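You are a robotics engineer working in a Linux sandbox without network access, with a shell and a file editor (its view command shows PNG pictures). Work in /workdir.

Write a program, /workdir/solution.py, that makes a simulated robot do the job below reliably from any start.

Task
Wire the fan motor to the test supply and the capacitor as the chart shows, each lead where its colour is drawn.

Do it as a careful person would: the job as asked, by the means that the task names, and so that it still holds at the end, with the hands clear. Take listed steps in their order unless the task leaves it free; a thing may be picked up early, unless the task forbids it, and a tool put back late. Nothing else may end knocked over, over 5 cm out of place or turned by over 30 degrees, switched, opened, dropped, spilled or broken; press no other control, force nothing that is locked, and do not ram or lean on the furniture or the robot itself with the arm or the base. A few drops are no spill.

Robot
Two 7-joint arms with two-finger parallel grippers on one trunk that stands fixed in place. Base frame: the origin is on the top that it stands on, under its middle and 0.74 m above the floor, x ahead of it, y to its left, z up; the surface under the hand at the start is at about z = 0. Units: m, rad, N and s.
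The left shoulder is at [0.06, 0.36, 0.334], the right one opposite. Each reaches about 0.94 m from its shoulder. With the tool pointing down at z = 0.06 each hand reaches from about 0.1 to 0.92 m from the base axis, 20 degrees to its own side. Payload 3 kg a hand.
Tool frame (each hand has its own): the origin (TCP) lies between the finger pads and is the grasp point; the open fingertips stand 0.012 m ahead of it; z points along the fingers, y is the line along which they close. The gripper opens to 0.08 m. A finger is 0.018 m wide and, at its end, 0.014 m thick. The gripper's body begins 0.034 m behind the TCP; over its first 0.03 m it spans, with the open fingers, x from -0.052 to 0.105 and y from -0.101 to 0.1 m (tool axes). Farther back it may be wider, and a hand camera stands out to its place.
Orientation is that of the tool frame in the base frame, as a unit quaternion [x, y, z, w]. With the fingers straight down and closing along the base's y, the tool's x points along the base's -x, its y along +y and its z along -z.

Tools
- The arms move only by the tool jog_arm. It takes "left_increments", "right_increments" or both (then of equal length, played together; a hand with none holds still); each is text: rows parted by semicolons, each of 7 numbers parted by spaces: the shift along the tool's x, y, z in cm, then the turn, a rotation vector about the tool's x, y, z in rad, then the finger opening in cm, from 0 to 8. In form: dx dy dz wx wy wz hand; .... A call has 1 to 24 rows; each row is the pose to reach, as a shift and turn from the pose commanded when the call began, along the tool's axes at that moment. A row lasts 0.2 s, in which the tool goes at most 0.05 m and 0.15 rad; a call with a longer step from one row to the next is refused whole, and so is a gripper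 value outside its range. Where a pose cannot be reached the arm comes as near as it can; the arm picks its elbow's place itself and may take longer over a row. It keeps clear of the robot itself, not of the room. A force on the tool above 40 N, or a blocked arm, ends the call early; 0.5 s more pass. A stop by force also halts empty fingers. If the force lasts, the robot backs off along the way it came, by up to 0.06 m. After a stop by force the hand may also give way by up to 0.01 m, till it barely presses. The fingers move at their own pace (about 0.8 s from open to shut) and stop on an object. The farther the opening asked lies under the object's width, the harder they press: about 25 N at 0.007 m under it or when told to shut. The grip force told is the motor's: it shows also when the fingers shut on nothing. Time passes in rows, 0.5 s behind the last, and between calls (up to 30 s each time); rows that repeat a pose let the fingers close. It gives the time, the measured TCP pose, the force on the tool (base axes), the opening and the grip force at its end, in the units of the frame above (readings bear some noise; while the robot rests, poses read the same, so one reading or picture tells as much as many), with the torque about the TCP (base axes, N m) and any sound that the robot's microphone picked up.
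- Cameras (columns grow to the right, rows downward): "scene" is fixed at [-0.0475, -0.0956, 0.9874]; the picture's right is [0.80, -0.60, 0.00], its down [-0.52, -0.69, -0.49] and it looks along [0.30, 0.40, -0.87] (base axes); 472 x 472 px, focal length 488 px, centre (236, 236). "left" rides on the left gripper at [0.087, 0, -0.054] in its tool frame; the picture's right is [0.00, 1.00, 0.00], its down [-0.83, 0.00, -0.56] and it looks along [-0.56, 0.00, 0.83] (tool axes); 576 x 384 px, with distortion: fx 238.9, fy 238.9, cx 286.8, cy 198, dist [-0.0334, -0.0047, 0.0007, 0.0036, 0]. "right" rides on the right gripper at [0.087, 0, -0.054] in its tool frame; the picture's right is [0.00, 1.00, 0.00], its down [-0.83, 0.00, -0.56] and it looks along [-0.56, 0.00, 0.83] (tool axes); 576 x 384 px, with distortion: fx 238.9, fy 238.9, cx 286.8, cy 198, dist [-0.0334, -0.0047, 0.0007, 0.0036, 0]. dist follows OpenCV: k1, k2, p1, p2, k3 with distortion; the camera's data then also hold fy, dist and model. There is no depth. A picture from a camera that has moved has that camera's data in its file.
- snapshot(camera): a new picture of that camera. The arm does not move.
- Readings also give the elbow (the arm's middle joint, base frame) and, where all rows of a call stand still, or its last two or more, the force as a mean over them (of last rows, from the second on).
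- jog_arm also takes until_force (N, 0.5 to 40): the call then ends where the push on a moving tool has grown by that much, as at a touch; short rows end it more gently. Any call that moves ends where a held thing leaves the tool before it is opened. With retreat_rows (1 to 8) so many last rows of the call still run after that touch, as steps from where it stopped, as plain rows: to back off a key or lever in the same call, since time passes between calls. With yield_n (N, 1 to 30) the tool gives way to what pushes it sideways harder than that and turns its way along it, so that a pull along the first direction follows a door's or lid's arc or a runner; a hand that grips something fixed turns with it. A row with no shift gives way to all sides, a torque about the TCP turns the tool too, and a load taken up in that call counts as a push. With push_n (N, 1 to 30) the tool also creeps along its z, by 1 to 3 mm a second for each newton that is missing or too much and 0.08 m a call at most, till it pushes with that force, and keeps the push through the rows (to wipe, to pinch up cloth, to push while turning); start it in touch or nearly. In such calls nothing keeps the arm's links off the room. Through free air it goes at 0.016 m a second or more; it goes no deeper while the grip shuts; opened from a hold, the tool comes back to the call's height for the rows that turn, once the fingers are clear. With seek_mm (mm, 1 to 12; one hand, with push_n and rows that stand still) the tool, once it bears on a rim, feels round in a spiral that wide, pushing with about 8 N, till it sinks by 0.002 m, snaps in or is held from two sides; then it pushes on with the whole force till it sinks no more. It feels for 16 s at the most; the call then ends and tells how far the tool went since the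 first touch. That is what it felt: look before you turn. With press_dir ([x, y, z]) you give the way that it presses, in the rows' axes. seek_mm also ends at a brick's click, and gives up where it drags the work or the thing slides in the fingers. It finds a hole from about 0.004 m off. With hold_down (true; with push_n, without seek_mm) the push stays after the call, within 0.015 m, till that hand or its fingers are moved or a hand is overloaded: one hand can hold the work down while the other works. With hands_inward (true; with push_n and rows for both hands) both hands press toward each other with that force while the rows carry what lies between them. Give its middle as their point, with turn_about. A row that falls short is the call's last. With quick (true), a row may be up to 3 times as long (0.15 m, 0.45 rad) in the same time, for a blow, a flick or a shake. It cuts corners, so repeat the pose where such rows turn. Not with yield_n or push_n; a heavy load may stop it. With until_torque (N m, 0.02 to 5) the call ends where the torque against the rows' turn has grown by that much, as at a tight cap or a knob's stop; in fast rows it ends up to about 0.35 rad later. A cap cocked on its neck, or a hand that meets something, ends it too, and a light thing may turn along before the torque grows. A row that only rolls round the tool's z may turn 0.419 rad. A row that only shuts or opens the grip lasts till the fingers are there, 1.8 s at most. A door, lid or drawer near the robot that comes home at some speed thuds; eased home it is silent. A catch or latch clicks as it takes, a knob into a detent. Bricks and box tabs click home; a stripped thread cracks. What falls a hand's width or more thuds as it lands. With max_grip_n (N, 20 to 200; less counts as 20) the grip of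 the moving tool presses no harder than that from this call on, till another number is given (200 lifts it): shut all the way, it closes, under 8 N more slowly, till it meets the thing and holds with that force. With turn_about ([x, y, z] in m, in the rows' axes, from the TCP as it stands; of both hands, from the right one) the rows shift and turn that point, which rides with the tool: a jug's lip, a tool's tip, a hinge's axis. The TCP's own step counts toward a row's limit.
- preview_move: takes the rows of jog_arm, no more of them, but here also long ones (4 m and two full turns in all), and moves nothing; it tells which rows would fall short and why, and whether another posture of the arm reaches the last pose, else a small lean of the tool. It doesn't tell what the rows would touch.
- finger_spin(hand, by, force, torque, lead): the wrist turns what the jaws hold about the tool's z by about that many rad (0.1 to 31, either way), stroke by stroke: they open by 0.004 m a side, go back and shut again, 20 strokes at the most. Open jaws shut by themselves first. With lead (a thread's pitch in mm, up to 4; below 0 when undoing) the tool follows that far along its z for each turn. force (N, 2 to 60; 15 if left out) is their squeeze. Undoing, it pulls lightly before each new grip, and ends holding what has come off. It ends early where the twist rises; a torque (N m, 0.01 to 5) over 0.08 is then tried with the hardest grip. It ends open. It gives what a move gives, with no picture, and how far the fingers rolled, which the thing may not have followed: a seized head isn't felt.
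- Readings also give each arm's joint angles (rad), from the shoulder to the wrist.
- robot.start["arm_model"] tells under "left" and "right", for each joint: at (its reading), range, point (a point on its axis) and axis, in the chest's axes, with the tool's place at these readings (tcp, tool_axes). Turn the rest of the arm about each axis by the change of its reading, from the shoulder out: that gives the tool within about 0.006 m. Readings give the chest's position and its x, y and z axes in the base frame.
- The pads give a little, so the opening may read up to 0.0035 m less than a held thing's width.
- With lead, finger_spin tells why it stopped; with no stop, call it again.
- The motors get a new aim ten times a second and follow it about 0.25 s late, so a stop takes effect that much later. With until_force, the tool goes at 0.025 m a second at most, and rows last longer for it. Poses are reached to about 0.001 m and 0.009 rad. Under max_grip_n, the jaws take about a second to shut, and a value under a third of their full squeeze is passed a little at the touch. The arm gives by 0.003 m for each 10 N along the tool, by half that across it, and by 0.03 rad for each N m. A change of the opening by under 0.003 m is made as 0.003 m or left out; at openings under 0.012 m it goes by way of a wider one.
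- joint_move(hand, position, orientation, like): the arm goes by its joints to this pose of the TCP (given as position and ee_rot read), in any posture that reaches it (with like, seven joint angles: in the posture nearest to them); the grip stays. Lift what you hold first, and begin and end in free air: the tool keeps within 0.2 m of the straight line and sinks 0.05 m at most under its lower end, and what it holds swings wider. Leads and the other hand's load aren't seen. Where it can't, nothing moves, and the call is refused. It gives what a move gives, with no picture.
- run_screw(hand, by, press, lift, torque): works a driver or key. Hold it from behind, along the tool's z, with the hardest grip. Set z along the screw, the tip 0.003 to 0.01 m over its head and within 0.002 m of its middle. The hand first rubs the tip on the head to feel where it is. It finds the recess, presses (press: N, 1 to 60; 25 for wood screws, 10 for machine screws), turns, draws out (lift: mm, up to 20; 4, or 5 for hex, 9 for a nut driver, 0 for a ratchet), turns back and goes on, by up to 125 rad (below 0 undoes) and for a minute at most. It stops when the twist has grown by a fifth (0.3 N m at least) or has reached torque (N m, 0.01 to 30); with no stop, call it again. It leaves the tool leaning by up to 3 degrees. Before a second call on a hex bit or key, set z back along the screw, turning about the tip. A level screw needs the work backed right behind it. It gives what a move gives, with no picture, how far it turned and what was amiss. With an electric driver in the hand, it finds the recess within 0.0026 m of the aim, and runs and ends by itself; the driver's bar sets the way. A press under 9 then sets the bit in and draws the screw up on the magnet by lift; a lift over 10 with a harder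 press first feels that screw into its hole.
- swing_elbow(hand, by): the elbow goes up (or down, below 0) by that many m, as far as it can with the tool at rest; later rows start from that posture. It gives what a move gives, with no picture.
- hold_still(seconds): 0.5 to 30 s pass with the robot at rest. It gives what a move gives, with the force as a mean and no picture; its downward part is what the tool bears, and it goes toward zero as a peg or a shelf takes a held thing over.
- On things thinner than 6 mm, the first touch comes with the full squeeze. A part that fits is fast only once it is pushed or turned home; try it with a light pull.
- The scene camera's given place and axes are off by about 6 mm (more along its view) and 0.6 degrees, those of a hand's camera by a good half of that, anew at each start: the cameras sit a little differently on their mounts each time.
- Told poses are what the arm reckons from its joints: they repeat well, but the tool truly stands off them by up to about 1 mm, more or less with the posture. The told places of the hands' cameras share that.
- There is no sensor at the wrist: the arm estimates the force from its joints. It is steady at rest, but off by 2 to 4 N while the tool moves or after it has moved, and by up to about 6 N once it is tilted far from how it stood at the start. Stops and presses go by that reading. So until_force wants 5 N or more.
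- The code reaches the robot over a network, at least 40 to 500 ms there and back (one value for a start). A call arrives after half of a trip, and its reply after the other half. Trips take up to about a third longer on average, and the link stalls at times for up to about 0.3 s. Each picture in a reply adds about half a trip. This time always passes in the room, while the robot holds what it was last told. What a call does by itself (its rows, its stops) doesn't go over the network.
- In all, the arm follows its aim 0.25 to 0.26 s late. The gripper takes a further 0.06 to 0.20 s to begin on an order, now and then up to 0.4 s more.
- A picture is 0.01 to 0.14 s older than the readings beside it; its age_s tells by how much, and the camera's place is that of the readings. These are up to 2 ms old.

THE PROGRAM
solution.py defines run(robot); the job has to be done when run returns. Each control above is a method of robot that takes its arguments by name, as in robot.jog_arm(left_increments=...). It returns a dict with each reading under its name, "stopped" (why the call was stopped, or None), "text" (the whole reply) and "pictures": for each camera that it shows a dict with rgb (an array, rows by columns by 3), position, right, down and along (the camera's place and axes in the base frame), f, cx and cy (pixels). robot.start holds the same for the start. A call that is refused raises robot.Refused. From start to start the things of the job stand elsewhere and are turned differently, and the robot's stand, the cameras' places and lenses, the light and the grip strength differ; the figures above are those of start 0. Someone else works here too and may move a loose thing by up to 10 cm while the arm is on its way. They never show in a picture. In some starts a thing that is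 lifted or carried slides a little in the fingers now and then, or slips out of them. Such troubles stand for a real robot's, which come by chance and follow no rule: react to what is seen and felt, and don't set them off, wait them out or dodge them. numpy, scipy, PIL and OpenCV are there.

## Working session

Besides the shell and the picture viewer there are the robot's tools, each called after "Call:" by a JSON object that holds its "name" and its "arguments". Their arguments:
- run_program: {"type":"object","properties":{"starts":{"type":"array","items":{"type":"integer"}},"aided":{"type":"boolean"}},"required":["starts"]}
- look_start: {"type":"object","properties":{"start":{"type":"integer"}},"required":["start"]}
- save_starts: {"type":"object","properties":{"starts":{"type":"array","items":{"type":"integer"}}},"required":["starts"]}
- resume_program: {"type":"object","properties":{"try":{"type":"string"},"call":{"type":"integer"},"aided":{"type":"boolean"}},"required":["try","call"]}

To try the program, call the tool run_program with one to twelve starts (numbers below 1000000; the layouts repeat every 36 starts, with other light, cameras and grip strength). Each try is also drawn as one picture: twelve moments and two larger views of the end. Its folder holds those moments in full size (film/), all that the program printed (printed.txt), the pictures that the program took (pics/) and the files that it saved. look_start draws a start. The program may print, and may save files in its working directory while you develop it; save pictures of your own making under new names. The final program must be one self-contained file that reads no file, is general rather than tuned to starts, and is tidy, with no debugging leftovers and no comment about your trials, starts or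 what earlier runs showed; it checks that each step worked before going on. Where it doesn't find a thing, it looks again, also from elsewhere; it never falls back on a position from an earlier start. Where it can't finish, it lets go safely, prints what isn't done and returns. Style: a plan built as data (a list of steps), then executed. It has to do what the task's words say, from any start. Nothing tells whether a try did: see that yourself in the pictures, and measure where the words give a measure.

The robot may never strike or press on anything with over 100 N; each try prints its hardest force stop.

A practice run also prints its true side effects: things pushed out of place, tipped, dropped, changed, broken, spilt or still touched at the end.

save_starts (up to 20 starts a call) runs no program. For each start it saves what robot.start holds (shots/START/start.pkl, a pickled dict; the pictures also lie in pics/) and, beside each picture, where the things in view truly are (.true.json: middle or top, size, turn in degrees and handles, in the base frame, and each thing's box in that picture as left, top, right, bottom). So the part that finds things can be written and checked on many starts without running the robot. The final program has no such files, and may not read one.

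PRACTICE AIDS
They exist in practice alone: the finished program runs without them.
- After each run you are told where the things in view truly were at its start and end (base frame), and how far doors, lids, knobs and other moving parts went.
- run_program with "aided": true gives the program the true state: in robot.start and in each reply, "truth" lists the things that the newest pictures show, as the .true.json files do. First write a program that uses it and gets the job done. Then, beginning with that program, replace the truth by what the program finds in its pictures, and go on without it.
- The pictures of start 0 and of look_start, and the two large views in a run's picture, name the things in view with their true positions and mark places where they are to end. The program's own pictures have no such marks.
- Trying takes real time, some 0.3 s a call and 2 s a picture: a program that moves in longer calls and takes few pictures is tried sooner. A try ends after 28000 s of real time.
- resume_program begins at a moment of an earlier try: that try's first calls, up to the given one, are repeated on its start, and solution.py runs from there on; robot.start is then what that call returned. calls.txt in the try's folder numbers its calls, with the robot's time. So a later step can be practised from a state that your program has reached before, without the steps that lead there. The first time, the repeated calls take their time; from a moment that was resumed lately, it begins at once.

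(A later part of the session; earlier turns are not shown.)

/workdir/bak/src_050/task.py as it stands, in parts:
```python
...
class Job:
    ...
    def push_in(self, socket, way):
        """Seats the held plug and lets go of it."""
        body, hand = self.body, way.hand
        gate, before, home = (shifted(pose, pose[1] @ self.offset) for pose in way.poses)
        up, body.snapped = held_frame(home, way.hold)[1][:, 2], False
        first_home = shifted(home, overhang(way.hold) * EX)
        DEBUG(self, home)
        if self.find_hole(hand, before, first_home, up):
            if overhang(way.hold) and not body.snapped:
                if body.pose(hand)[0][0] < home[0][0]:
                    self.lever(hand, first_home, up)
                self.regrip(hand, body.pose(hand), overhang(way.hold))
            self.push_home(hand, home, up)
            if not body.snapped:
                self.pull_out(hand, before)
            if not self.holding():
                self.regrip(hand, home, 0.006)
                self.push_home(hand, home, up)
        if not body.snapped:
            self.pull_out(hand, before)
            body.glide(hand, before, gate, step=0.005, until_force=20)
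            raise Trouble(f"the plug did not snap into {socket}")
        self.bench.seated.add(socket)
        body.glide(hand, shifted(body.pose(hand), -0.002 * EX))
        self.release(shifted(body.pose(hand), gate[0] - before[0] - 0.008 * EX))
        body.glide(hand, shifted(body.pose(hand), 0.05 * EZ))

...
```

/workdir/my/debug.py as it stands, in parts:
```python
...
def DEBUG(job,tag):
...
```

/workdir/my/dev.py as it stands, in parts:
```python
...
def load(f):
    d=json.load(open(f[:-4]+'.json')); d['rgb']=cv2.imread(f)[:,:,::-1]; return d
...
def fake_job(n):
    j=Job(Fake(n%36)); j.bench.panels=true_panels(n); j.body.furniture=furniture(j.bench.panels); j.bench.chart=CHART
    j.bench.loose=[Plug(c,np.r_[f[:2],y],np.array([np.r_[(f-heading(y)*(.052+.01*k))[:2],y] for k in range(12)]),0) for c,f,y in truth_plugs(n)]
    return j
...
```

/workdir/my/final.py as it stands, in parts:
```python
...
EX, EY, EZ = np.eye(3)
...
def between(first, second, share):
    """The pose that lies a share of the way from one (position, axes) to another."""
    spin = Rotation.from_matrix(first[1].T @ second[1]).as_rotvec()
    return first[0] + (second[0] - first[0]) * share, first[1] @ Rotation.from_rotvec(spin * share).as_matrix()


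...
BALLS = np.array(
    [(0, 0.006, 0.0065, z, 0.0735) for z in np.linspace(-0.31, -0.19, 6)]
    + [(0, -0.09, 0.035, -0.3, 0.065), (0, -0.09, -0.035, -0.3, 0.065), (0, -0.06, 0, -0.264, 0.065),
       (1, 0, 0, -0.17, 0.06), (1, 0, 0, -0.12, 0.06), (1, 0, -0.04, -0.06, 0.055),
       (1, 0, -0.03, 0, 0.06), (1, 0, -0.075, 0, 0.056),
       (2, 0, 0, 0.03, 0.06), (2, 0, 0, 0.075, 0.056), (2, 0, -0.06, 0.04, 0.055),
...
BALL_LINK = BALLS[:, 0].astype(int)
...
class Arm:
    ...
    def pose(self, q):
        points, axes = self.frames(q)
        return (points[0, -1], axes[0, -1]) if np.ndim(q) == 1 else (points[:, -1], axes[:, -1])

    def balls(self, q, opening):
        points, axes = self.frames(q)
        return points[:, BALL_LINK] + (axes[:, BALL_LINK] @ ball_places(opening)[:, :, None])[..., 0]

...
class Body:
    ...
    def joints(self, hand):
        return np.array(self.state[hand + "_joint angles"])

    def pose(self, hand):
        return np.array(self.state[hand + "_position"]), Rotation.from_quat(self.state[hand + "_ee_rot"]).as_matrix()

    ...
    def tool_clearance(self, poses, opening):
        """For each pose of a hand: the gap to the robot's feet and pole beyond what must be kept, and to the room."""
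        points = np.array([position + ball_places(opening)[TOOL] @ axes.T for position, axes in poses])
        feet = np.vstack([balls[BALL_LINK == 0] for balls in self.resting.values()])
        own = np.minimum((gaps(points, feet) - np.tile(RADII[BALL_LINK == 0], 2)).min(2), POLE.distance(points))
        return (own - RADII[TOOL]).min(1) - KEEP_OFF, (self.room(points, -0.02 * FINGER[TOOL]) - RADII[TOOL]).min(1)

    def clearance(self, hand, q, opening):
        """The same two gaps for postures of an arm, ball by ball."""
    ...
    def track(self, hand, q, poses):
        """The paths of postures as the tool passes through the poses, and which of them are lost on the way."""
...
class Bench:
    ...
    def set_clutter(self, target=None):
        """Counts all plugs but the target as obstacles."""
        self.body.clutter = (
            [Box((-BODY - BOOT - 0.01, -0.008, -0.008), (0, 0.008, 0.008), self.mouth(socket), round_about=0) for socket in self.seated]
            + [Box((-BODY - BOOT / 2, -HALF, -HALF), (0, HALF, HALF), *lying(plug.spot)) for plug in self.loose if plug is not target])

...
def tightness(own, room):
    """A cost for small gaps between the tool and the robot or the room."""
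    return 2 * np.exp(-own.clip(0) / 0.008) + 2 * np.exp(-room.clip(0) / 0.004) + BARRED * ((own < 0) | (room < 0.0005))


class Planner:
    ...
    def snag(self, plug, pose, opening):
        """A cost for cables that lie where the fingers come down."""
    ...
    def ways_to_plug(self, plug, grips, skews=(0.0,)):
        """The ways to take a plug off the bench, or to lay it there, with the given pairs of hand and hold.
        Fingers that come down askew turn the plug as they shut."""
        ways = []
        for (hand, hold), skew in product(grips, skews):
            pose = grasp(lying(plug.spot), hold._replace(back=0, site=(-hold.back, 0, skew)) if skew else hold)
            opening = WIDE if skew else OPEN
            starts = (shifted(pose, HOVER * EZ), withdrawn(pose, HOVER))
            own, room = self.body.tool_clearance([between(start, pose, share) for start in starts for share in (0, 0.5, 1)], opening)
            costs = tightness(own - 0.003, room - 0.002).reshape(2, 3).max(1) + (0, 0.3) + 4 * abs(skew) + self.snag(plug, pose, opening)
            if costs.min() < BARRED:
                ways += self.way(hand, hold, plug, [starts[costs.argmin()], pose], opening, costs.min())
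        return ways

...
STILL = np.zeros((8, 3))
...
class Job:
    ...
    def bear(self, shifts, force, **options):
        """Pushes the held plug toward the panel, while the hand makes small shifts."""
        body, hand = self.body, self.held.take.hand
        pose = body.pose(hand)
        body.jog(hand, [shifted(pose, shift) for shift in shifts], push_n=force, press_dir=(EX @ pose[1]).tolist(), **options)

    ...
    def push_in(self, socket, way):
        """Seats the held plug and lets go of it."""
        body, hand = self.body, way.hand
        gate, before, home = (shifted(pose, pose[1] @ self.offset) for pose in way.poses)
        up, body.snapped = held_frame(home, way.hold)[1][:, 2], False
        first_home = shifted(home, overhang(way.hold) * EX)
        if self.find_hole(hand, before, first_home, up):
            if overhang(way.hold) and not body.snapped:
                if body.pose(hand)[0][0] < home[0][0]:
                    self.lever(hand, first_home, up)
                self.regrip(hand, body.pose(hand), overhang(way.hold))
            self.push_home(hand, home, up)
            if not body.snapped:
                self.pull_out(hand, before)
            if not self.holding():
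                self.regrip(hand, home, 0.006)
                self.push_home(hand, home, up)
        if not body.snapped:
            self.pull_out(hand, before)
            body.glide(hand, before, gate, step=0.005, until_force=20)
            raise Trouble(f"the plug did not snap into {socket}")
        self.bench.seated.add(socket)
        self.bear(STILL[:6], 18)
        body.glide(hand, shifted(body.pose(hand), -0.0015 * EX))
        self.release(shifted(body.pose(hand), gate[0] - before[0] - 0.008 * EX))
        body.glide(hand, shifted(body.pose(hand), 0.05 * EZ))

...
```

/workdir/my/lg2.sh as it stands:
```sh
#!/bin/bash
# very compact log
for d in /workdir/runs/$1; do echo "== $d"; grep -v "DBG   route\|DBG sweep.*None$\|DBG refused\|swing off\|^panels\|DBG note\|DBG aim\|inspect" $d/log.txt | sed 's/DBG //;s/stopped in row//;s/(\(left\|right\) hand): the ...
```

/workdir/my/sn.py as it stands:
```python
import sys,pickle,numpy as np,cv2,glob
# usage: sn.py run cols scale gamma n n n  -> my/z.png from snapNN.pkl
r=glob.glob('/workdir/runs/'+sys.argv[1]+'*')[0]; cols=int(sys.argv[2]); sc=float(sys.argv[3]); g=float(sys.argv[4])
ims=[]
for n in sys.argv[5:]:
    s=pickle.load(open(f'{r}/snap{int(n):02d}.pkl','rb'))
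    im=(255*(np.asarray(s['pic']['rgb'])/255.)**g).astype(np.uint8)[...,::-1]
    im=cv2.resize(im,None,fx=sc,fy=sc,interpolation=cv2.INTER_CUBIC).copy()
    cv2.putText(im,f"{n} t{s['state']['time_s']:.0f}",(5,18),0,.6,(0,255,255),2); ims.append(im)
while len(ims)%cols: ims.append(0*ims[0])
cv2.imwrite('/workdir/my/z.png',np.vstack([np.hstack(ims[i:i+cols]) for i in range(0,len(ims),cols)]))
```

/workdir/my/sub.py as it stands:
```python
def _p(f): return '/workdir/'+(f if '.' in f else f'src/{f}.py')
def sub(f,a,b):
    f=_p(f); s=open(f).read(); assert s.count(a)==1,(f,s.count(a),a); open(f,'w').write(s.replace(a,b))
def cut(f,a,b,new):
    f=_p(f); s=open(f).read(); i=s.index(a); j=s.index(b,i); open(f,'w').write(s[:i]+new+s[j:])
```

```bash
cd /workdir; grep -h "DBG pE" runs/054_*/log.txt | sed 's/.*SNAP\[ *//' | awk '{print $1}' | sort -n | uniq -c | tr '\n' ';'; echo; bash my/lg2.sh "054_start55" 150 | cut -c1-420; bash my/lg2.sh "054_start69" 100 | cut -c1-200; grep -l "KNOCK\|noway" runs/054_*/log.txt; grep -h inspect runs/054_*/log.txt | cut -c1-170
```

```text
      5 -17;     25 -16;     20 -15;     17 -14;      9 -13;     12 -12;      4 -11;      3 -10;      1 -9;
== /workdir/runs/054_start55

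GO yellow(0.208,0.234,56) l1/20/-20/20 S cost 20.8 t 92 snap 8 |KNOCK 2 passed its limit at 40 N (the readings [0.1949, 0.2152, 0.0473] [0.4937, -0.3603, 0.5961] |down [ 9.9 -0.3 -28.8] [-1.7, 1.3, -0.6] 2 passed its limit at 40 N (the readings are from after the stop); 
the fingers did not get down to the yellow lead
GO yellow(0.210,0.236,58) r0/0 cable6 -> (0.220,0.060,60) cost 7.4 t 172 snap 10
GO yellow(0.236,0.051,31) l1/20/-20/20 S cost 12.6 t 270 snap 13 |p12 [-12.2 -1.1 -4.4] [0 1 1] sunk5.1  |p28 [-12.1 -1.1 -4.2] [-28 1 0]  |p14 [-12. -1. -4.1] [-13 0 -2]  |p14 [-11.2 0.1 -2. ] [-13 -3 -4]  |p14 [-7.5 1. 1.3] [-8 0 -2]  |p28 [0.7 1.7 2.4] SNAP[-20 2 3]  |p18 [0.8 1.8 2.4] SNAP[-19 1 3]  |pE [0.8 1.8 2.3] SNAP[-15 2 3] 
GO yellow(0.139,0.128,-96) r1/20/40/16 skew S cost 8.6 t 451 snap 15 |p12 [-7.7 -0.7 -0.1] [-4 -2 0] sunk7.5  |p28 [-2.2 -1.4 0.4] SNAP[-27 -3 -1]  |p18 [-2.2 -1.3 0.2] SNAP[-17 0 -1]  |pE [-2.3 -1.2 0.2] SNAP[-15 -2 -1] 
GO blue(0.419,0.110,84) r1/0/20/24 S cost 10.3 t 548 snap 17 |p12 [-4.5 0.1 -0.6] [-4 -2 1] sunk6.9  |p28 [ 1. 0.5 -0.3] SNAP[-28 -6 3]  |p18 [ 1. 0.6 -0.4] SNAP[-19 -4 3]  |pE [ 1. 0.6 -0.5] SNAP[-16 -3 2] 
GO blue(0.143,0.105,-92) r1/6/25/24 S cost 4.6 t 704 snap 19 |p12 [-5. 0.3 0.2] [-5 0 -1] sunk7.1  |p28 [0.5 0.1 0.6] SNAP[-29 -6 -2]  |p18 [0.5 0.1 0.5] SNAP[-19 -4 -1]  |pE [0.5 0.2 0.5] SNAP[-15 -5 1] 
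GO black(0.175,0.777,-90) l0/25/-10/16 S cost 4.2 t 782 snap 21 |p12 [-7.3 -0.1 -0.7] [-3 1 0] sunk12.2  |p28 [-1. 0.2 0.1] SNAP[-28 4 5]  |p18 [-1. 0.3 -0. ] SNAP[-18 5 4]  |pE [-1.1 0.3 -0. ] SNAP[-14 4 5] 
GO black(0.173,0.818,72) l1/35/0/16 S cost 1.9 t 908 snap 24 |p12 [-4.1 0.7 0.7] [-2 2 0] sunk7.5  |p28 [0.4 0.9 1.1] SNAP[-28 -3 -2]  |p18 [0.4 0.9 1.1] SNAP[-21 -2 -1]  |pE [0.4 0.8 1. ] SNAP[-14 1 0] 
GO red(0.288,0.766,-91) l1/20/-15/16 S cost 5.5 t 968 snap 26 |p12 [-4.6 0.3 0.9] [-2 0 1] sunk6.9  |p28 [-3. 0.1 1. ] [-29 1 1]  |p28 [0.9 0.3 0.8] SNAP[-28 2 1]  |p18 [0.9 0.3 0.7] SNAP[-18 2 1]  |pE [0.9 0.3 0.7] SNAP[-15 3 1] 
GO red(0.162,0.763,71) l1/35/-10/16 S cost 2.1 t 1085 snap 28 |p12 [-4.3 -0.2 0.5] [-3 2 2] sunk7.4  |p28 [-4. -0.1 0.9] [-28 0 0]  |p28 [-4. 0. 0.9] [-28 0 0]  |pS8 [-4. 0. 0.6] [-2 3 2] |p30 [0.6 0.4 0.8] SNAP[-31 3 -2]  |p18 [0.6 0.4 0.7] SNAP[-18 4 -1]  |pE [0.6 0.4 0.7] SNAP[-16 5 -1] 
end 1213.2 ['COMMON', 'FEED', 'LINK', 'LIVE', 'MAIN', 'NEUTRAL', 'OUT', 'START'] |All four leads are plugged in as the chart shows.
== /workdir/runs/054_start69

GO blue(0.224,0.170,70) l1/40 -> (0.479,0.115,60) cost 3.0 t 72 snap 7
GO yellow(0.122,0.247,85) r0/20 -> (0.170,0.185,90) cost 4.2 t 148 snap 10
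GO yellow(0.183,0.193,62) l1/35/-30/12 S cost 15.7 t 230 snap 13 |p12 [-11. 0.4 3.7] [-2 3 0] sunk7.1  |p28 [-10.8 0.5 3.8] [-29 -1 -1]  |p14 [-9.8 0.3 2.9] [-14 3 3]  |p14 [-5.3 -0.3 1.5] [-12 4 5]  
GO yellow(0.137,0.148,-98) r1/11/46/16 skew S cost 14.6 t 393 snap 15 |p12 [-0.8 -0.3 1. ] [-2 0 0] sunk6.7  |p28 [ 0.8 -0.5 1.2] [-28 -1 0]  |p28 [ 5.1 -0.4 0.8] SNAP[-19 0 0]  |p18 [ 5.1 -0.4 0.8] S
GO blue(0.475,0.121,83) r1/0/20/24 S cost 10.2 t 487 snap 18 |p12 [-4. 0.4 0.1] [-2 -1 1] sunk5.2  |p28 [ 1.5 0.8 -1. ] SNAP[-28 -5 2]  |p18 [ 1.6 0.8 -1.2] SNAP[-18 -2 1]  |pE [ 1.6 0.9 -1.3] SNAP[-1
GO blue(0.136,0.109,-93) r1/6/25/24 S cost 4.9 t 627 snap 20 |p12 [-2.8 -0.7 0.4] [0 0 0] sunk7.3  |p28 [-1.2 -0.7 0.8] [-28 -8 -1]  |p28 [-1.2 -0.7 0.8] [-28 -8 -1]  |pS8 [ 4.7 -0.3 0.2] SNAP[-2 -2 -
GO red(0.168,0.658,-108) l1/40 skew -> (0.490,0.784,-60) cost 4.0 t 701 snap 22
GO black(0.171,0.771,-115) l0/25/-10/16 S cost 4.1 t 775 snap 25 |p12 [-4.6 -0.1 -1. ] [-1 3 0] sunk12.2  |p28 [ 1. 0.5 -0.1] SNAP[-28 5 5]  |p18 [ 0.9 0.6 -0.3] SNAP[-16 4 4]  |pE [ 0.9 0.6 -0.3] SNA
GO black(0.172,0.816,71) l1/35/0/16 S cost 1.8 t 879 snap 28 |p12 [-3.2 0.5 1.3] [-1 0 1] sunk3.8  |p28 [-0.3 0.6 1.5] SNAP[-27 -5 1]  |p18 [-0.3 0.5 1.4] SNAP[-18 -4 0]  |pE [-0.3 0.5 1.4] SNAP[-13 -
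GO red(0.504,0.774,-32) l1/35/-15/16 S cost 5.0 t 943 snap 31 |p12 [-5.5 0.2 -3. ] [0 2 1] sunk12.6  |p28 [-5.2 0.1 -2.9] [-28 2 -1]  |p28 [-5. 0.1 -2.9] [-28 2 -1]  |pS8 [ 0.7 0.1 -3.2] SNAP[0 2 1] |
GO red(0.168,0.731,59) l1/20/0/16 S cost 2.9 t 1061 snap 33 |p12 [-5.2 0. 0.3] [-1 0 0] sunk7.2  |p28 [-0.7 0.2 0.7] SNAP[-28 -2 -1]  |p18 [-0.7 0.2 0.7] SNAP[-19 -2 0]  |pE [-0.7 0.2 0.6] SNAP[-12 0 
end 1141.9 ['COMMON', 'FEED', 'LINK', 'LIVE', 'MAIN', 'NEUTRAL', 'OUT', 'START'] |All four leads are plugged in as the chart shows.
runs/054_start55/log.txt
DBG inspect {'MAIN': 0.96, 'START': 0.66, 'LIVE': 0.96, 'NEUTRAL': 0.73, 'LINK': 1.0, 'COMMON': 0.77, 'FEED': 1.0, 'OUT': 1.0}
DBG inspect {'LINK': 0.97, 'START': 0.5, 'COMMON': 0.59, 'NEUTRAL': 0.69, 'MAIN': 0.81, 'LIVE': 1.0, 'FEED': 0.81, 'OUT': 1.0}
DBG inspect {'LINK': 0.96, 'MAIN': 0.9, 'START': 0.71, 'COMMON': 0.66, 'LIVE': 1.0, 'NEUTRAL': 0.79, 'OUT': 0.99, 'FEED': 0.73}
DBG inspect {'COMMON': 0.79, 'LIVE': 1.0, 'MAIN': 0.76, 'NEUTRAL': 0.66, 'START': 0.58, 'LINK': 0.97, 'FEED': 1.0, 'OUT': 1.0}
DBG inspect {'MAIN': 0.99, 'START': 0.59, 'LIVE': 1.0, 'COMMON': 0.6, 'LINK': 0.98, 'NEUTRAL': 0.72, 'FEED': 0.86, 'OUT': 1.0}
DBG inspect {'COMMON': 0.6, 'NEUTRAL': 0.68, 'MAIN': 0.8, 'START': 0.49, 'LINK': 0.94, 'LIVE': 1.0, 'OUT': 1.0, 'FEED': 0.9}
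DBG inspect {'MAIN': 0.86, 'COMMON': 0.56, 'NEUTRAL': 0.65, 'LIVE': 1.0, 'START': 0.65, 'LINK': 0.96, 'OUT': 1.0, 'FEED': 0.79}
DBG inspect {'NEUTRAL': 0.8, 'START': 0.45, 'LIVE': 1.0, 'COMMON': 0.76, 'LINK': 0.91, 'MAIN': 0.77, 'OUT': 1.0, 'FEED': 0.99}
DBG inspect {'START': 0.46, 'LINK': 1.0, 'LIVE': 1.0, 'NEUTRAL': 0.86, 'COMMON': 0.84, 'MAIN': 0.96, 'OUT': 1.0, 'FEED': 0.98}
DBG inspect {'COMMON': 0.77, 'NEUTRAL': 0.84, 'START': 0.61, 'LIVE': 1.0, 'MAIN': 0.95, 'LINK': 1.0, 'FEED': 1.0, 'OUT': 1.0}
DBG inspect {'MAIN': 0.92, 'NEUTRAL': 0.76, 'START': 0.44, 'COMMON': 0.6, 'LINK': 0.96, 'LIVE': 1.0, 'FEED': 0.99, 'OUT': 1.0}
DBG inspect {'NEUTRAL': 0.86, 'COMMON': 0.62, 'MAIN': 0.94, 'LINK': 0.96, 'LIVE': 1.0, 'START': 0.5, 'FEED': 1.0, 'OUT': 1.0}
```

View /workdir/runs/054_start66/film.png

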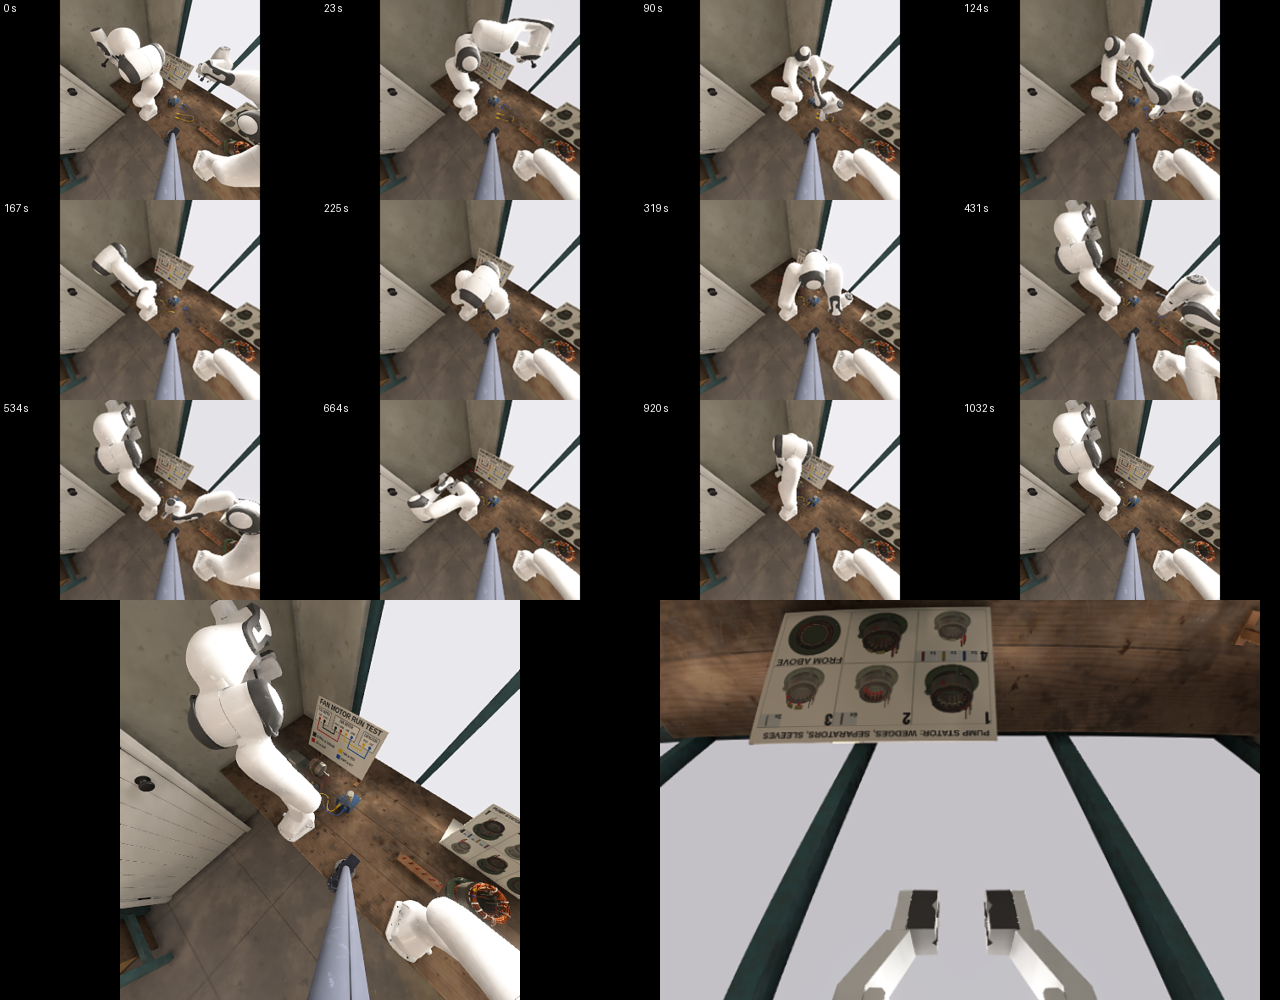

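```bash
cd /workdir && export OMP_NUM_THREADS=1 && grep -v "DBG   route" runs/054_start55/log.txt | sed -n 1,14p | cut -c1-250; cat > my/t71.py <<'EOF'
exec(open('/workdir/my/t30.py').read().split("def one")[0]); P=builtins.print
j=fake_job(19); b=j.body; be=j.bench; be.loose=[]; be.set_clutter()
s=pickle.load(open('runs/054_start55/snap09.pkl','rb')); b.state=s['state']; b.resting=s['resting']
q=b.joints('left'); p=b.pose('left'); P(q,p[0])
tg=np.array([0.1949, 0.2152, 0.0473])
path,lost=b.track('left',q[None],[between(p,(tg,p[1]),t) for t in np.linspace(0,1.5,7)])
for qq in path[0]:
    own,room=b.clearance('left',qq[None],.026); B=b.arms['left'].balls(qq,.026)[0]
    P(qq.round(2),b.arms['left'].pose(qq)[0].round(3),'own %.1f'%(own.min()*1e3),BALL_LINK[own.argmin()],B[own.argmin()].round(3),'room %.1f'%(room.min()*1e3),BALLS[room.argmin()],B[room.argmin()].round(3))
EOF
python my/t71.py; awk 'NR>=28 && NR<=44' runs/054_start55/calls.txt | tr '\n' ';'; python my/sn.py 054_start55 2 1 0.8 9 10
```

```text
DBG refused left [0.08, -0.15, -2.02, 2.91, -2.34, -0.51, -0.12] [-0.0, -0.38, -1.84, 2.76, -1.99, -0.08, -0.37] [0.0, 0.033] it found no way there; nothing moved
DBG sweep True 5 0.14 [ 0.06  0.02 -0.06  0.01  0.03 -0.01 -0.03] [0.151 0.554 0.14 ] None
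DBG refused left [2.39, -1.1, -1.1, 2.94, -1.0, 1.81, -3.6] [2.03, -0.84, -0.85, 2.74, -0.26, 1.17, -2.79] [0.008, 0.047] it found no way there; nothing moved
DBG sweep True 8 0.19 [-0.05  0.06  0.05  0.01  0.03 -0.06 -0.04] [0.151 0.17  0.201] None
DBG sweep True 2 0.13 [-0.06  0.08  0.05  0.01  0.03 -0.08 -0.04] [0.167 0.185 0.19 ] None
panels [[0.2604, 0.6445], [0.2602, 0.4894], [0.2602, 0.2248]] mounts {'left': [0.0, 0.8, -7.7, 1.5, -0.9, -4.6], 'right': [-1.0, 2.4, -4.0, -0.8, -0.4, -0.4]} t 75.8 rbbrybyb
DBG note 7 yel(0.165,0.263,55)1 yel(0.208,0.234,56)10
DBG note 8 yel(0.165,0.263,55)1 yel(0.208,0.234,56)10 blu(0.367,0.114,84)28 blu(0.419,0.111,84)28
GO yellow(0.208,0.234,56) l1/20/-20/20  -> socket cost 20.8 t 92 snap 8
DBG refused left [-0.88, -0.56, 1.9, 2.75, -2.58, -0.41, 1.46] [-0.26, -0.58, 1.26, 2.74, -1.74, -0.41, 1.09] [0.004, 0.029] it found no way there; nothing moved
DBG sweep True 5 0.2 [ 0.01 -0.04 -0.01  0.01  0.06 -0.03 -0.05] [0.198 0.124 0.099] None
DBG sweep True 2 0.2 [ 0.05 -0.1  -0.08  0.04  0.19 -0.06 -0.22] [0.195 0.171 0.085] None
DBG sweep True 2 0.19 [ 0.06 -0.07 -0.1   0.03  0.18 -0.03 -0.21] [0.194 0.213 0.077] None
DBG refused left [-0.88, -0.56, 1.9, 2.75, -2.58, -0.41, 1.46] [-0.82, -0.63, 1.8, 2.78, -2.4, -0.44, 1.26] [0.004, 0.029] it found no way there; nothing moved
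[-0.82  -0.63   1.805  2.782 -2.398 -0.443  1.257] [0.1944 0.2131 0.0773]
[-0.82 -0.63  1.81  2.78 -2.4  -0.44  1.26] [0.194 0.213 0.077] own 4.8 8 [0.113 0.256 0.137] room 30.1 [ 8.     0.     0.078 -0.056  0.021] [0.248 0.154 0.131]
[-0.86 -0.63  1.85  2.78 -2.38 -0.42  1.24] [0.195 0.214 0.07 ] own 4.5 8 [0.113 0.257 0.129] room 23.4 [ 8.     0.     0.078 -0.056  0.021] [0.248 0.155 0.123]
[-0.91 -0.63  1.89  2.78 -2.36 -0.39  1.22] [0.195 0.214 0.062] own 3.7 8 [0.113 0.257 0.122] room 17.0 [ 8.     0.     0.078 -0.056  0.021] [0.248 0.155 0.116]
[-0.95 -0.62  1.94  2.78 -2.33 -0.37  1.2 ] [0.195 0.215 0.055] own 3.5 8 [0.114 0.258 0.114] room 11.1 [ 8.     0.     0.078 -0.056  0.021] [0.249 0.156 0.108]
[-1.   -0.62  1.98  2.78 -2.31 -0.34  1.18] [0.195 0.215 0.047] own 3.4 8 [0.114 0.258 0.107] room 6.1 [ 8.     0.     0.078 -0.056  0.021] [0.249 0.156 0.101]
[-1.05 -0.62  2.03  2.78 -2.29 -0.31  1.16] [0.195 0.216 0.04 ] own 2.5 8 [0.114 0.259 0.099] room 2.4 [ 8.     0.     0.078 -0.056  0.021] [0.249 0.157 0.093]
[-1.1  -0.62  2.08  2.78 -2.27 -0.29  1.14] [0.195 0.216 0.032] own 2.1 8 [0.114 0.259 0.092] room 0.8 [ 8.     0.     0.078 -0.056  0.021] [0.249 0.157 0.086]
28 82.9 s joint_move;29 83.3 s snapshot;30 88.9 s joint_move;31 91.7 s joint_move;32 92.1 s snapshot;33 111.7 s joint_move;34 114.9 s joint_move;35 118.1 s joint_move;36 125.2 s jog_arm;37 128.2 s jog_arm;38 129.5 s joint_move;39 132.2 s jog_arm;40 134.4 s jog_arm;41 134.9 s snapshot;42 138.6 s jog_arm;43 140.3 s jog_arm;44 150.9 s jog_arm;
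```

View /workdir/my/z.png

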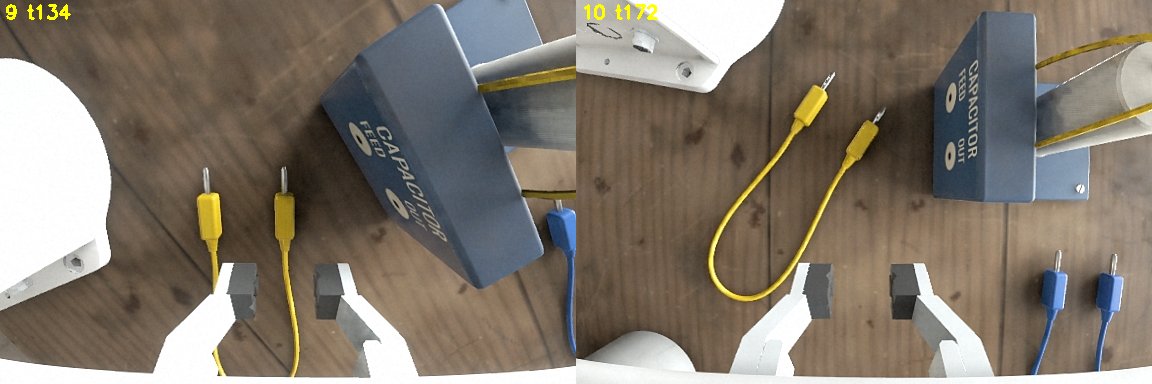

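```bash
cd /workdir && export OMP_NUM_THREADS=1 && cat > /tmp/ed.py <<'EOF'
exec(open('/workdir/my/sub.py').read())
sub('plan','''            own, room = self.body.tool_clearance([between(start, pose, share) for start in starts for share in (0, 0.5, 1)], opening)
            costs = tightness(own - 0.003, room - 0.002).reshape(2, 3).max(1) + (0, 0.3) + 4 * abs(skew) + self.snag(plug, pose, opening)
''','''            own, room = self.body.tool_clearance([between(start, pose, i / 4) for start in starts for i in range(5)], opening)
            costs = tightness(own - 0.005, room - 0.003).reshape(2, -1).max(1) + (0, 0.3) + 4 * abs(skew) + self.snag(plug, pose, opening)
''')
sub('task','self.bear(STILL[:6], 18)','self.bear(STILL[:6], 15)')
sub('task','-0.0015 * EX))\n        DEBUG','-0.002 * EX))\n        DEBUG')
EOF
python /tmp/ed.py && timeout 570 python my/t30.py 0 1 2 3 5 6 7 8 9 11 12 13 14 15 16 17 18 19 20 21 22 23 24 25 26 28 30 31 33 34 35
```

```text
0 aside l1/15c:11 | LIN l1/20/-20:13 | STA r1/0/20:10 | MAI l1/35/-15:5 61s
1 LIN STAGE r0/20:7 | STA r1/0/20s:13 | aside l0/20:1 | COM l0/25/-10:4 | MAI l1/20/-15:5 63s
2 aside l1/20:2 | STA r1/0/40:9 | COM l1/35/-25:5 22s
3 STA r1/0/20s:13 | COM l0/25/-10:4 | MAI l1/20/-15:5 34s
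5 STA r1/0/20:10 | COM l0/25/-10:4 | MAI l1/20/-15:5 45s
6 LIN l1/35/-30:14 | STA r1/0/25:11 | COM l0/25/-10:4 | MAI l1/20/-15:5 77s
7 LIN l1/20/-20s:14 | STA r1/0/20:10 56s
8 LIN l1/20/-20:13 | STA r1/0/20:11 | COM l1/20/-10:5 | MAI l1/20/-15:5 76s
9 MAI l1/35/-15:5 7s
11 LIN r1/0/20:15 | STA r1/0/40:9 | MAI l0/5/-10s:8 25s
12 LIN l1/35/-30s:16 | STA r1/0/20:11 | MAI l1/35/-15:5 74s
13 STA r1/0/20:11 | COM l0/25/-10:4 | MAI STAGE l0/0c:5 40s
14 STA r1/0/25:11 | COM l0/25/-10:4 | MAI l1/20/-15:5 41s
15 LIN l1/20/-20:13 | STA r1/6/20s:16 47s
16 aside l1/40s:6 | LIN STAGE r1/40:7 | STA r1/0/20:10 | aside l1/20:1 | COM l1/35/-10:3 | MAI l1/20/-15:5 122s
17 LIN l1/20/-20s:17 | COM l0/25/-10:4 | MAI l0/18/-15:5 52s
18 LIN l1/20/-20:12 | STA r1/0/20:11 | COM l0/25/-10:4 | MAI l1/35/-15:5 73s
19 LIN STAGE r0/0c:9 | STA r1/0/20:10 | COM l0/25/-10:4 | MAI l1/20/-15:6 68s
20 COM l0/25/-10:4 | MAI l1/20/-15:5 12s
21 STA r1/0/20:11 | aside l0/20:1 | COM l0/25/-10:4 | MAI l1/20/-15:5 47s
22 STA r1/0/20:10 | aside l0/20:1 | MAI l1/20/-15:5 29s
```

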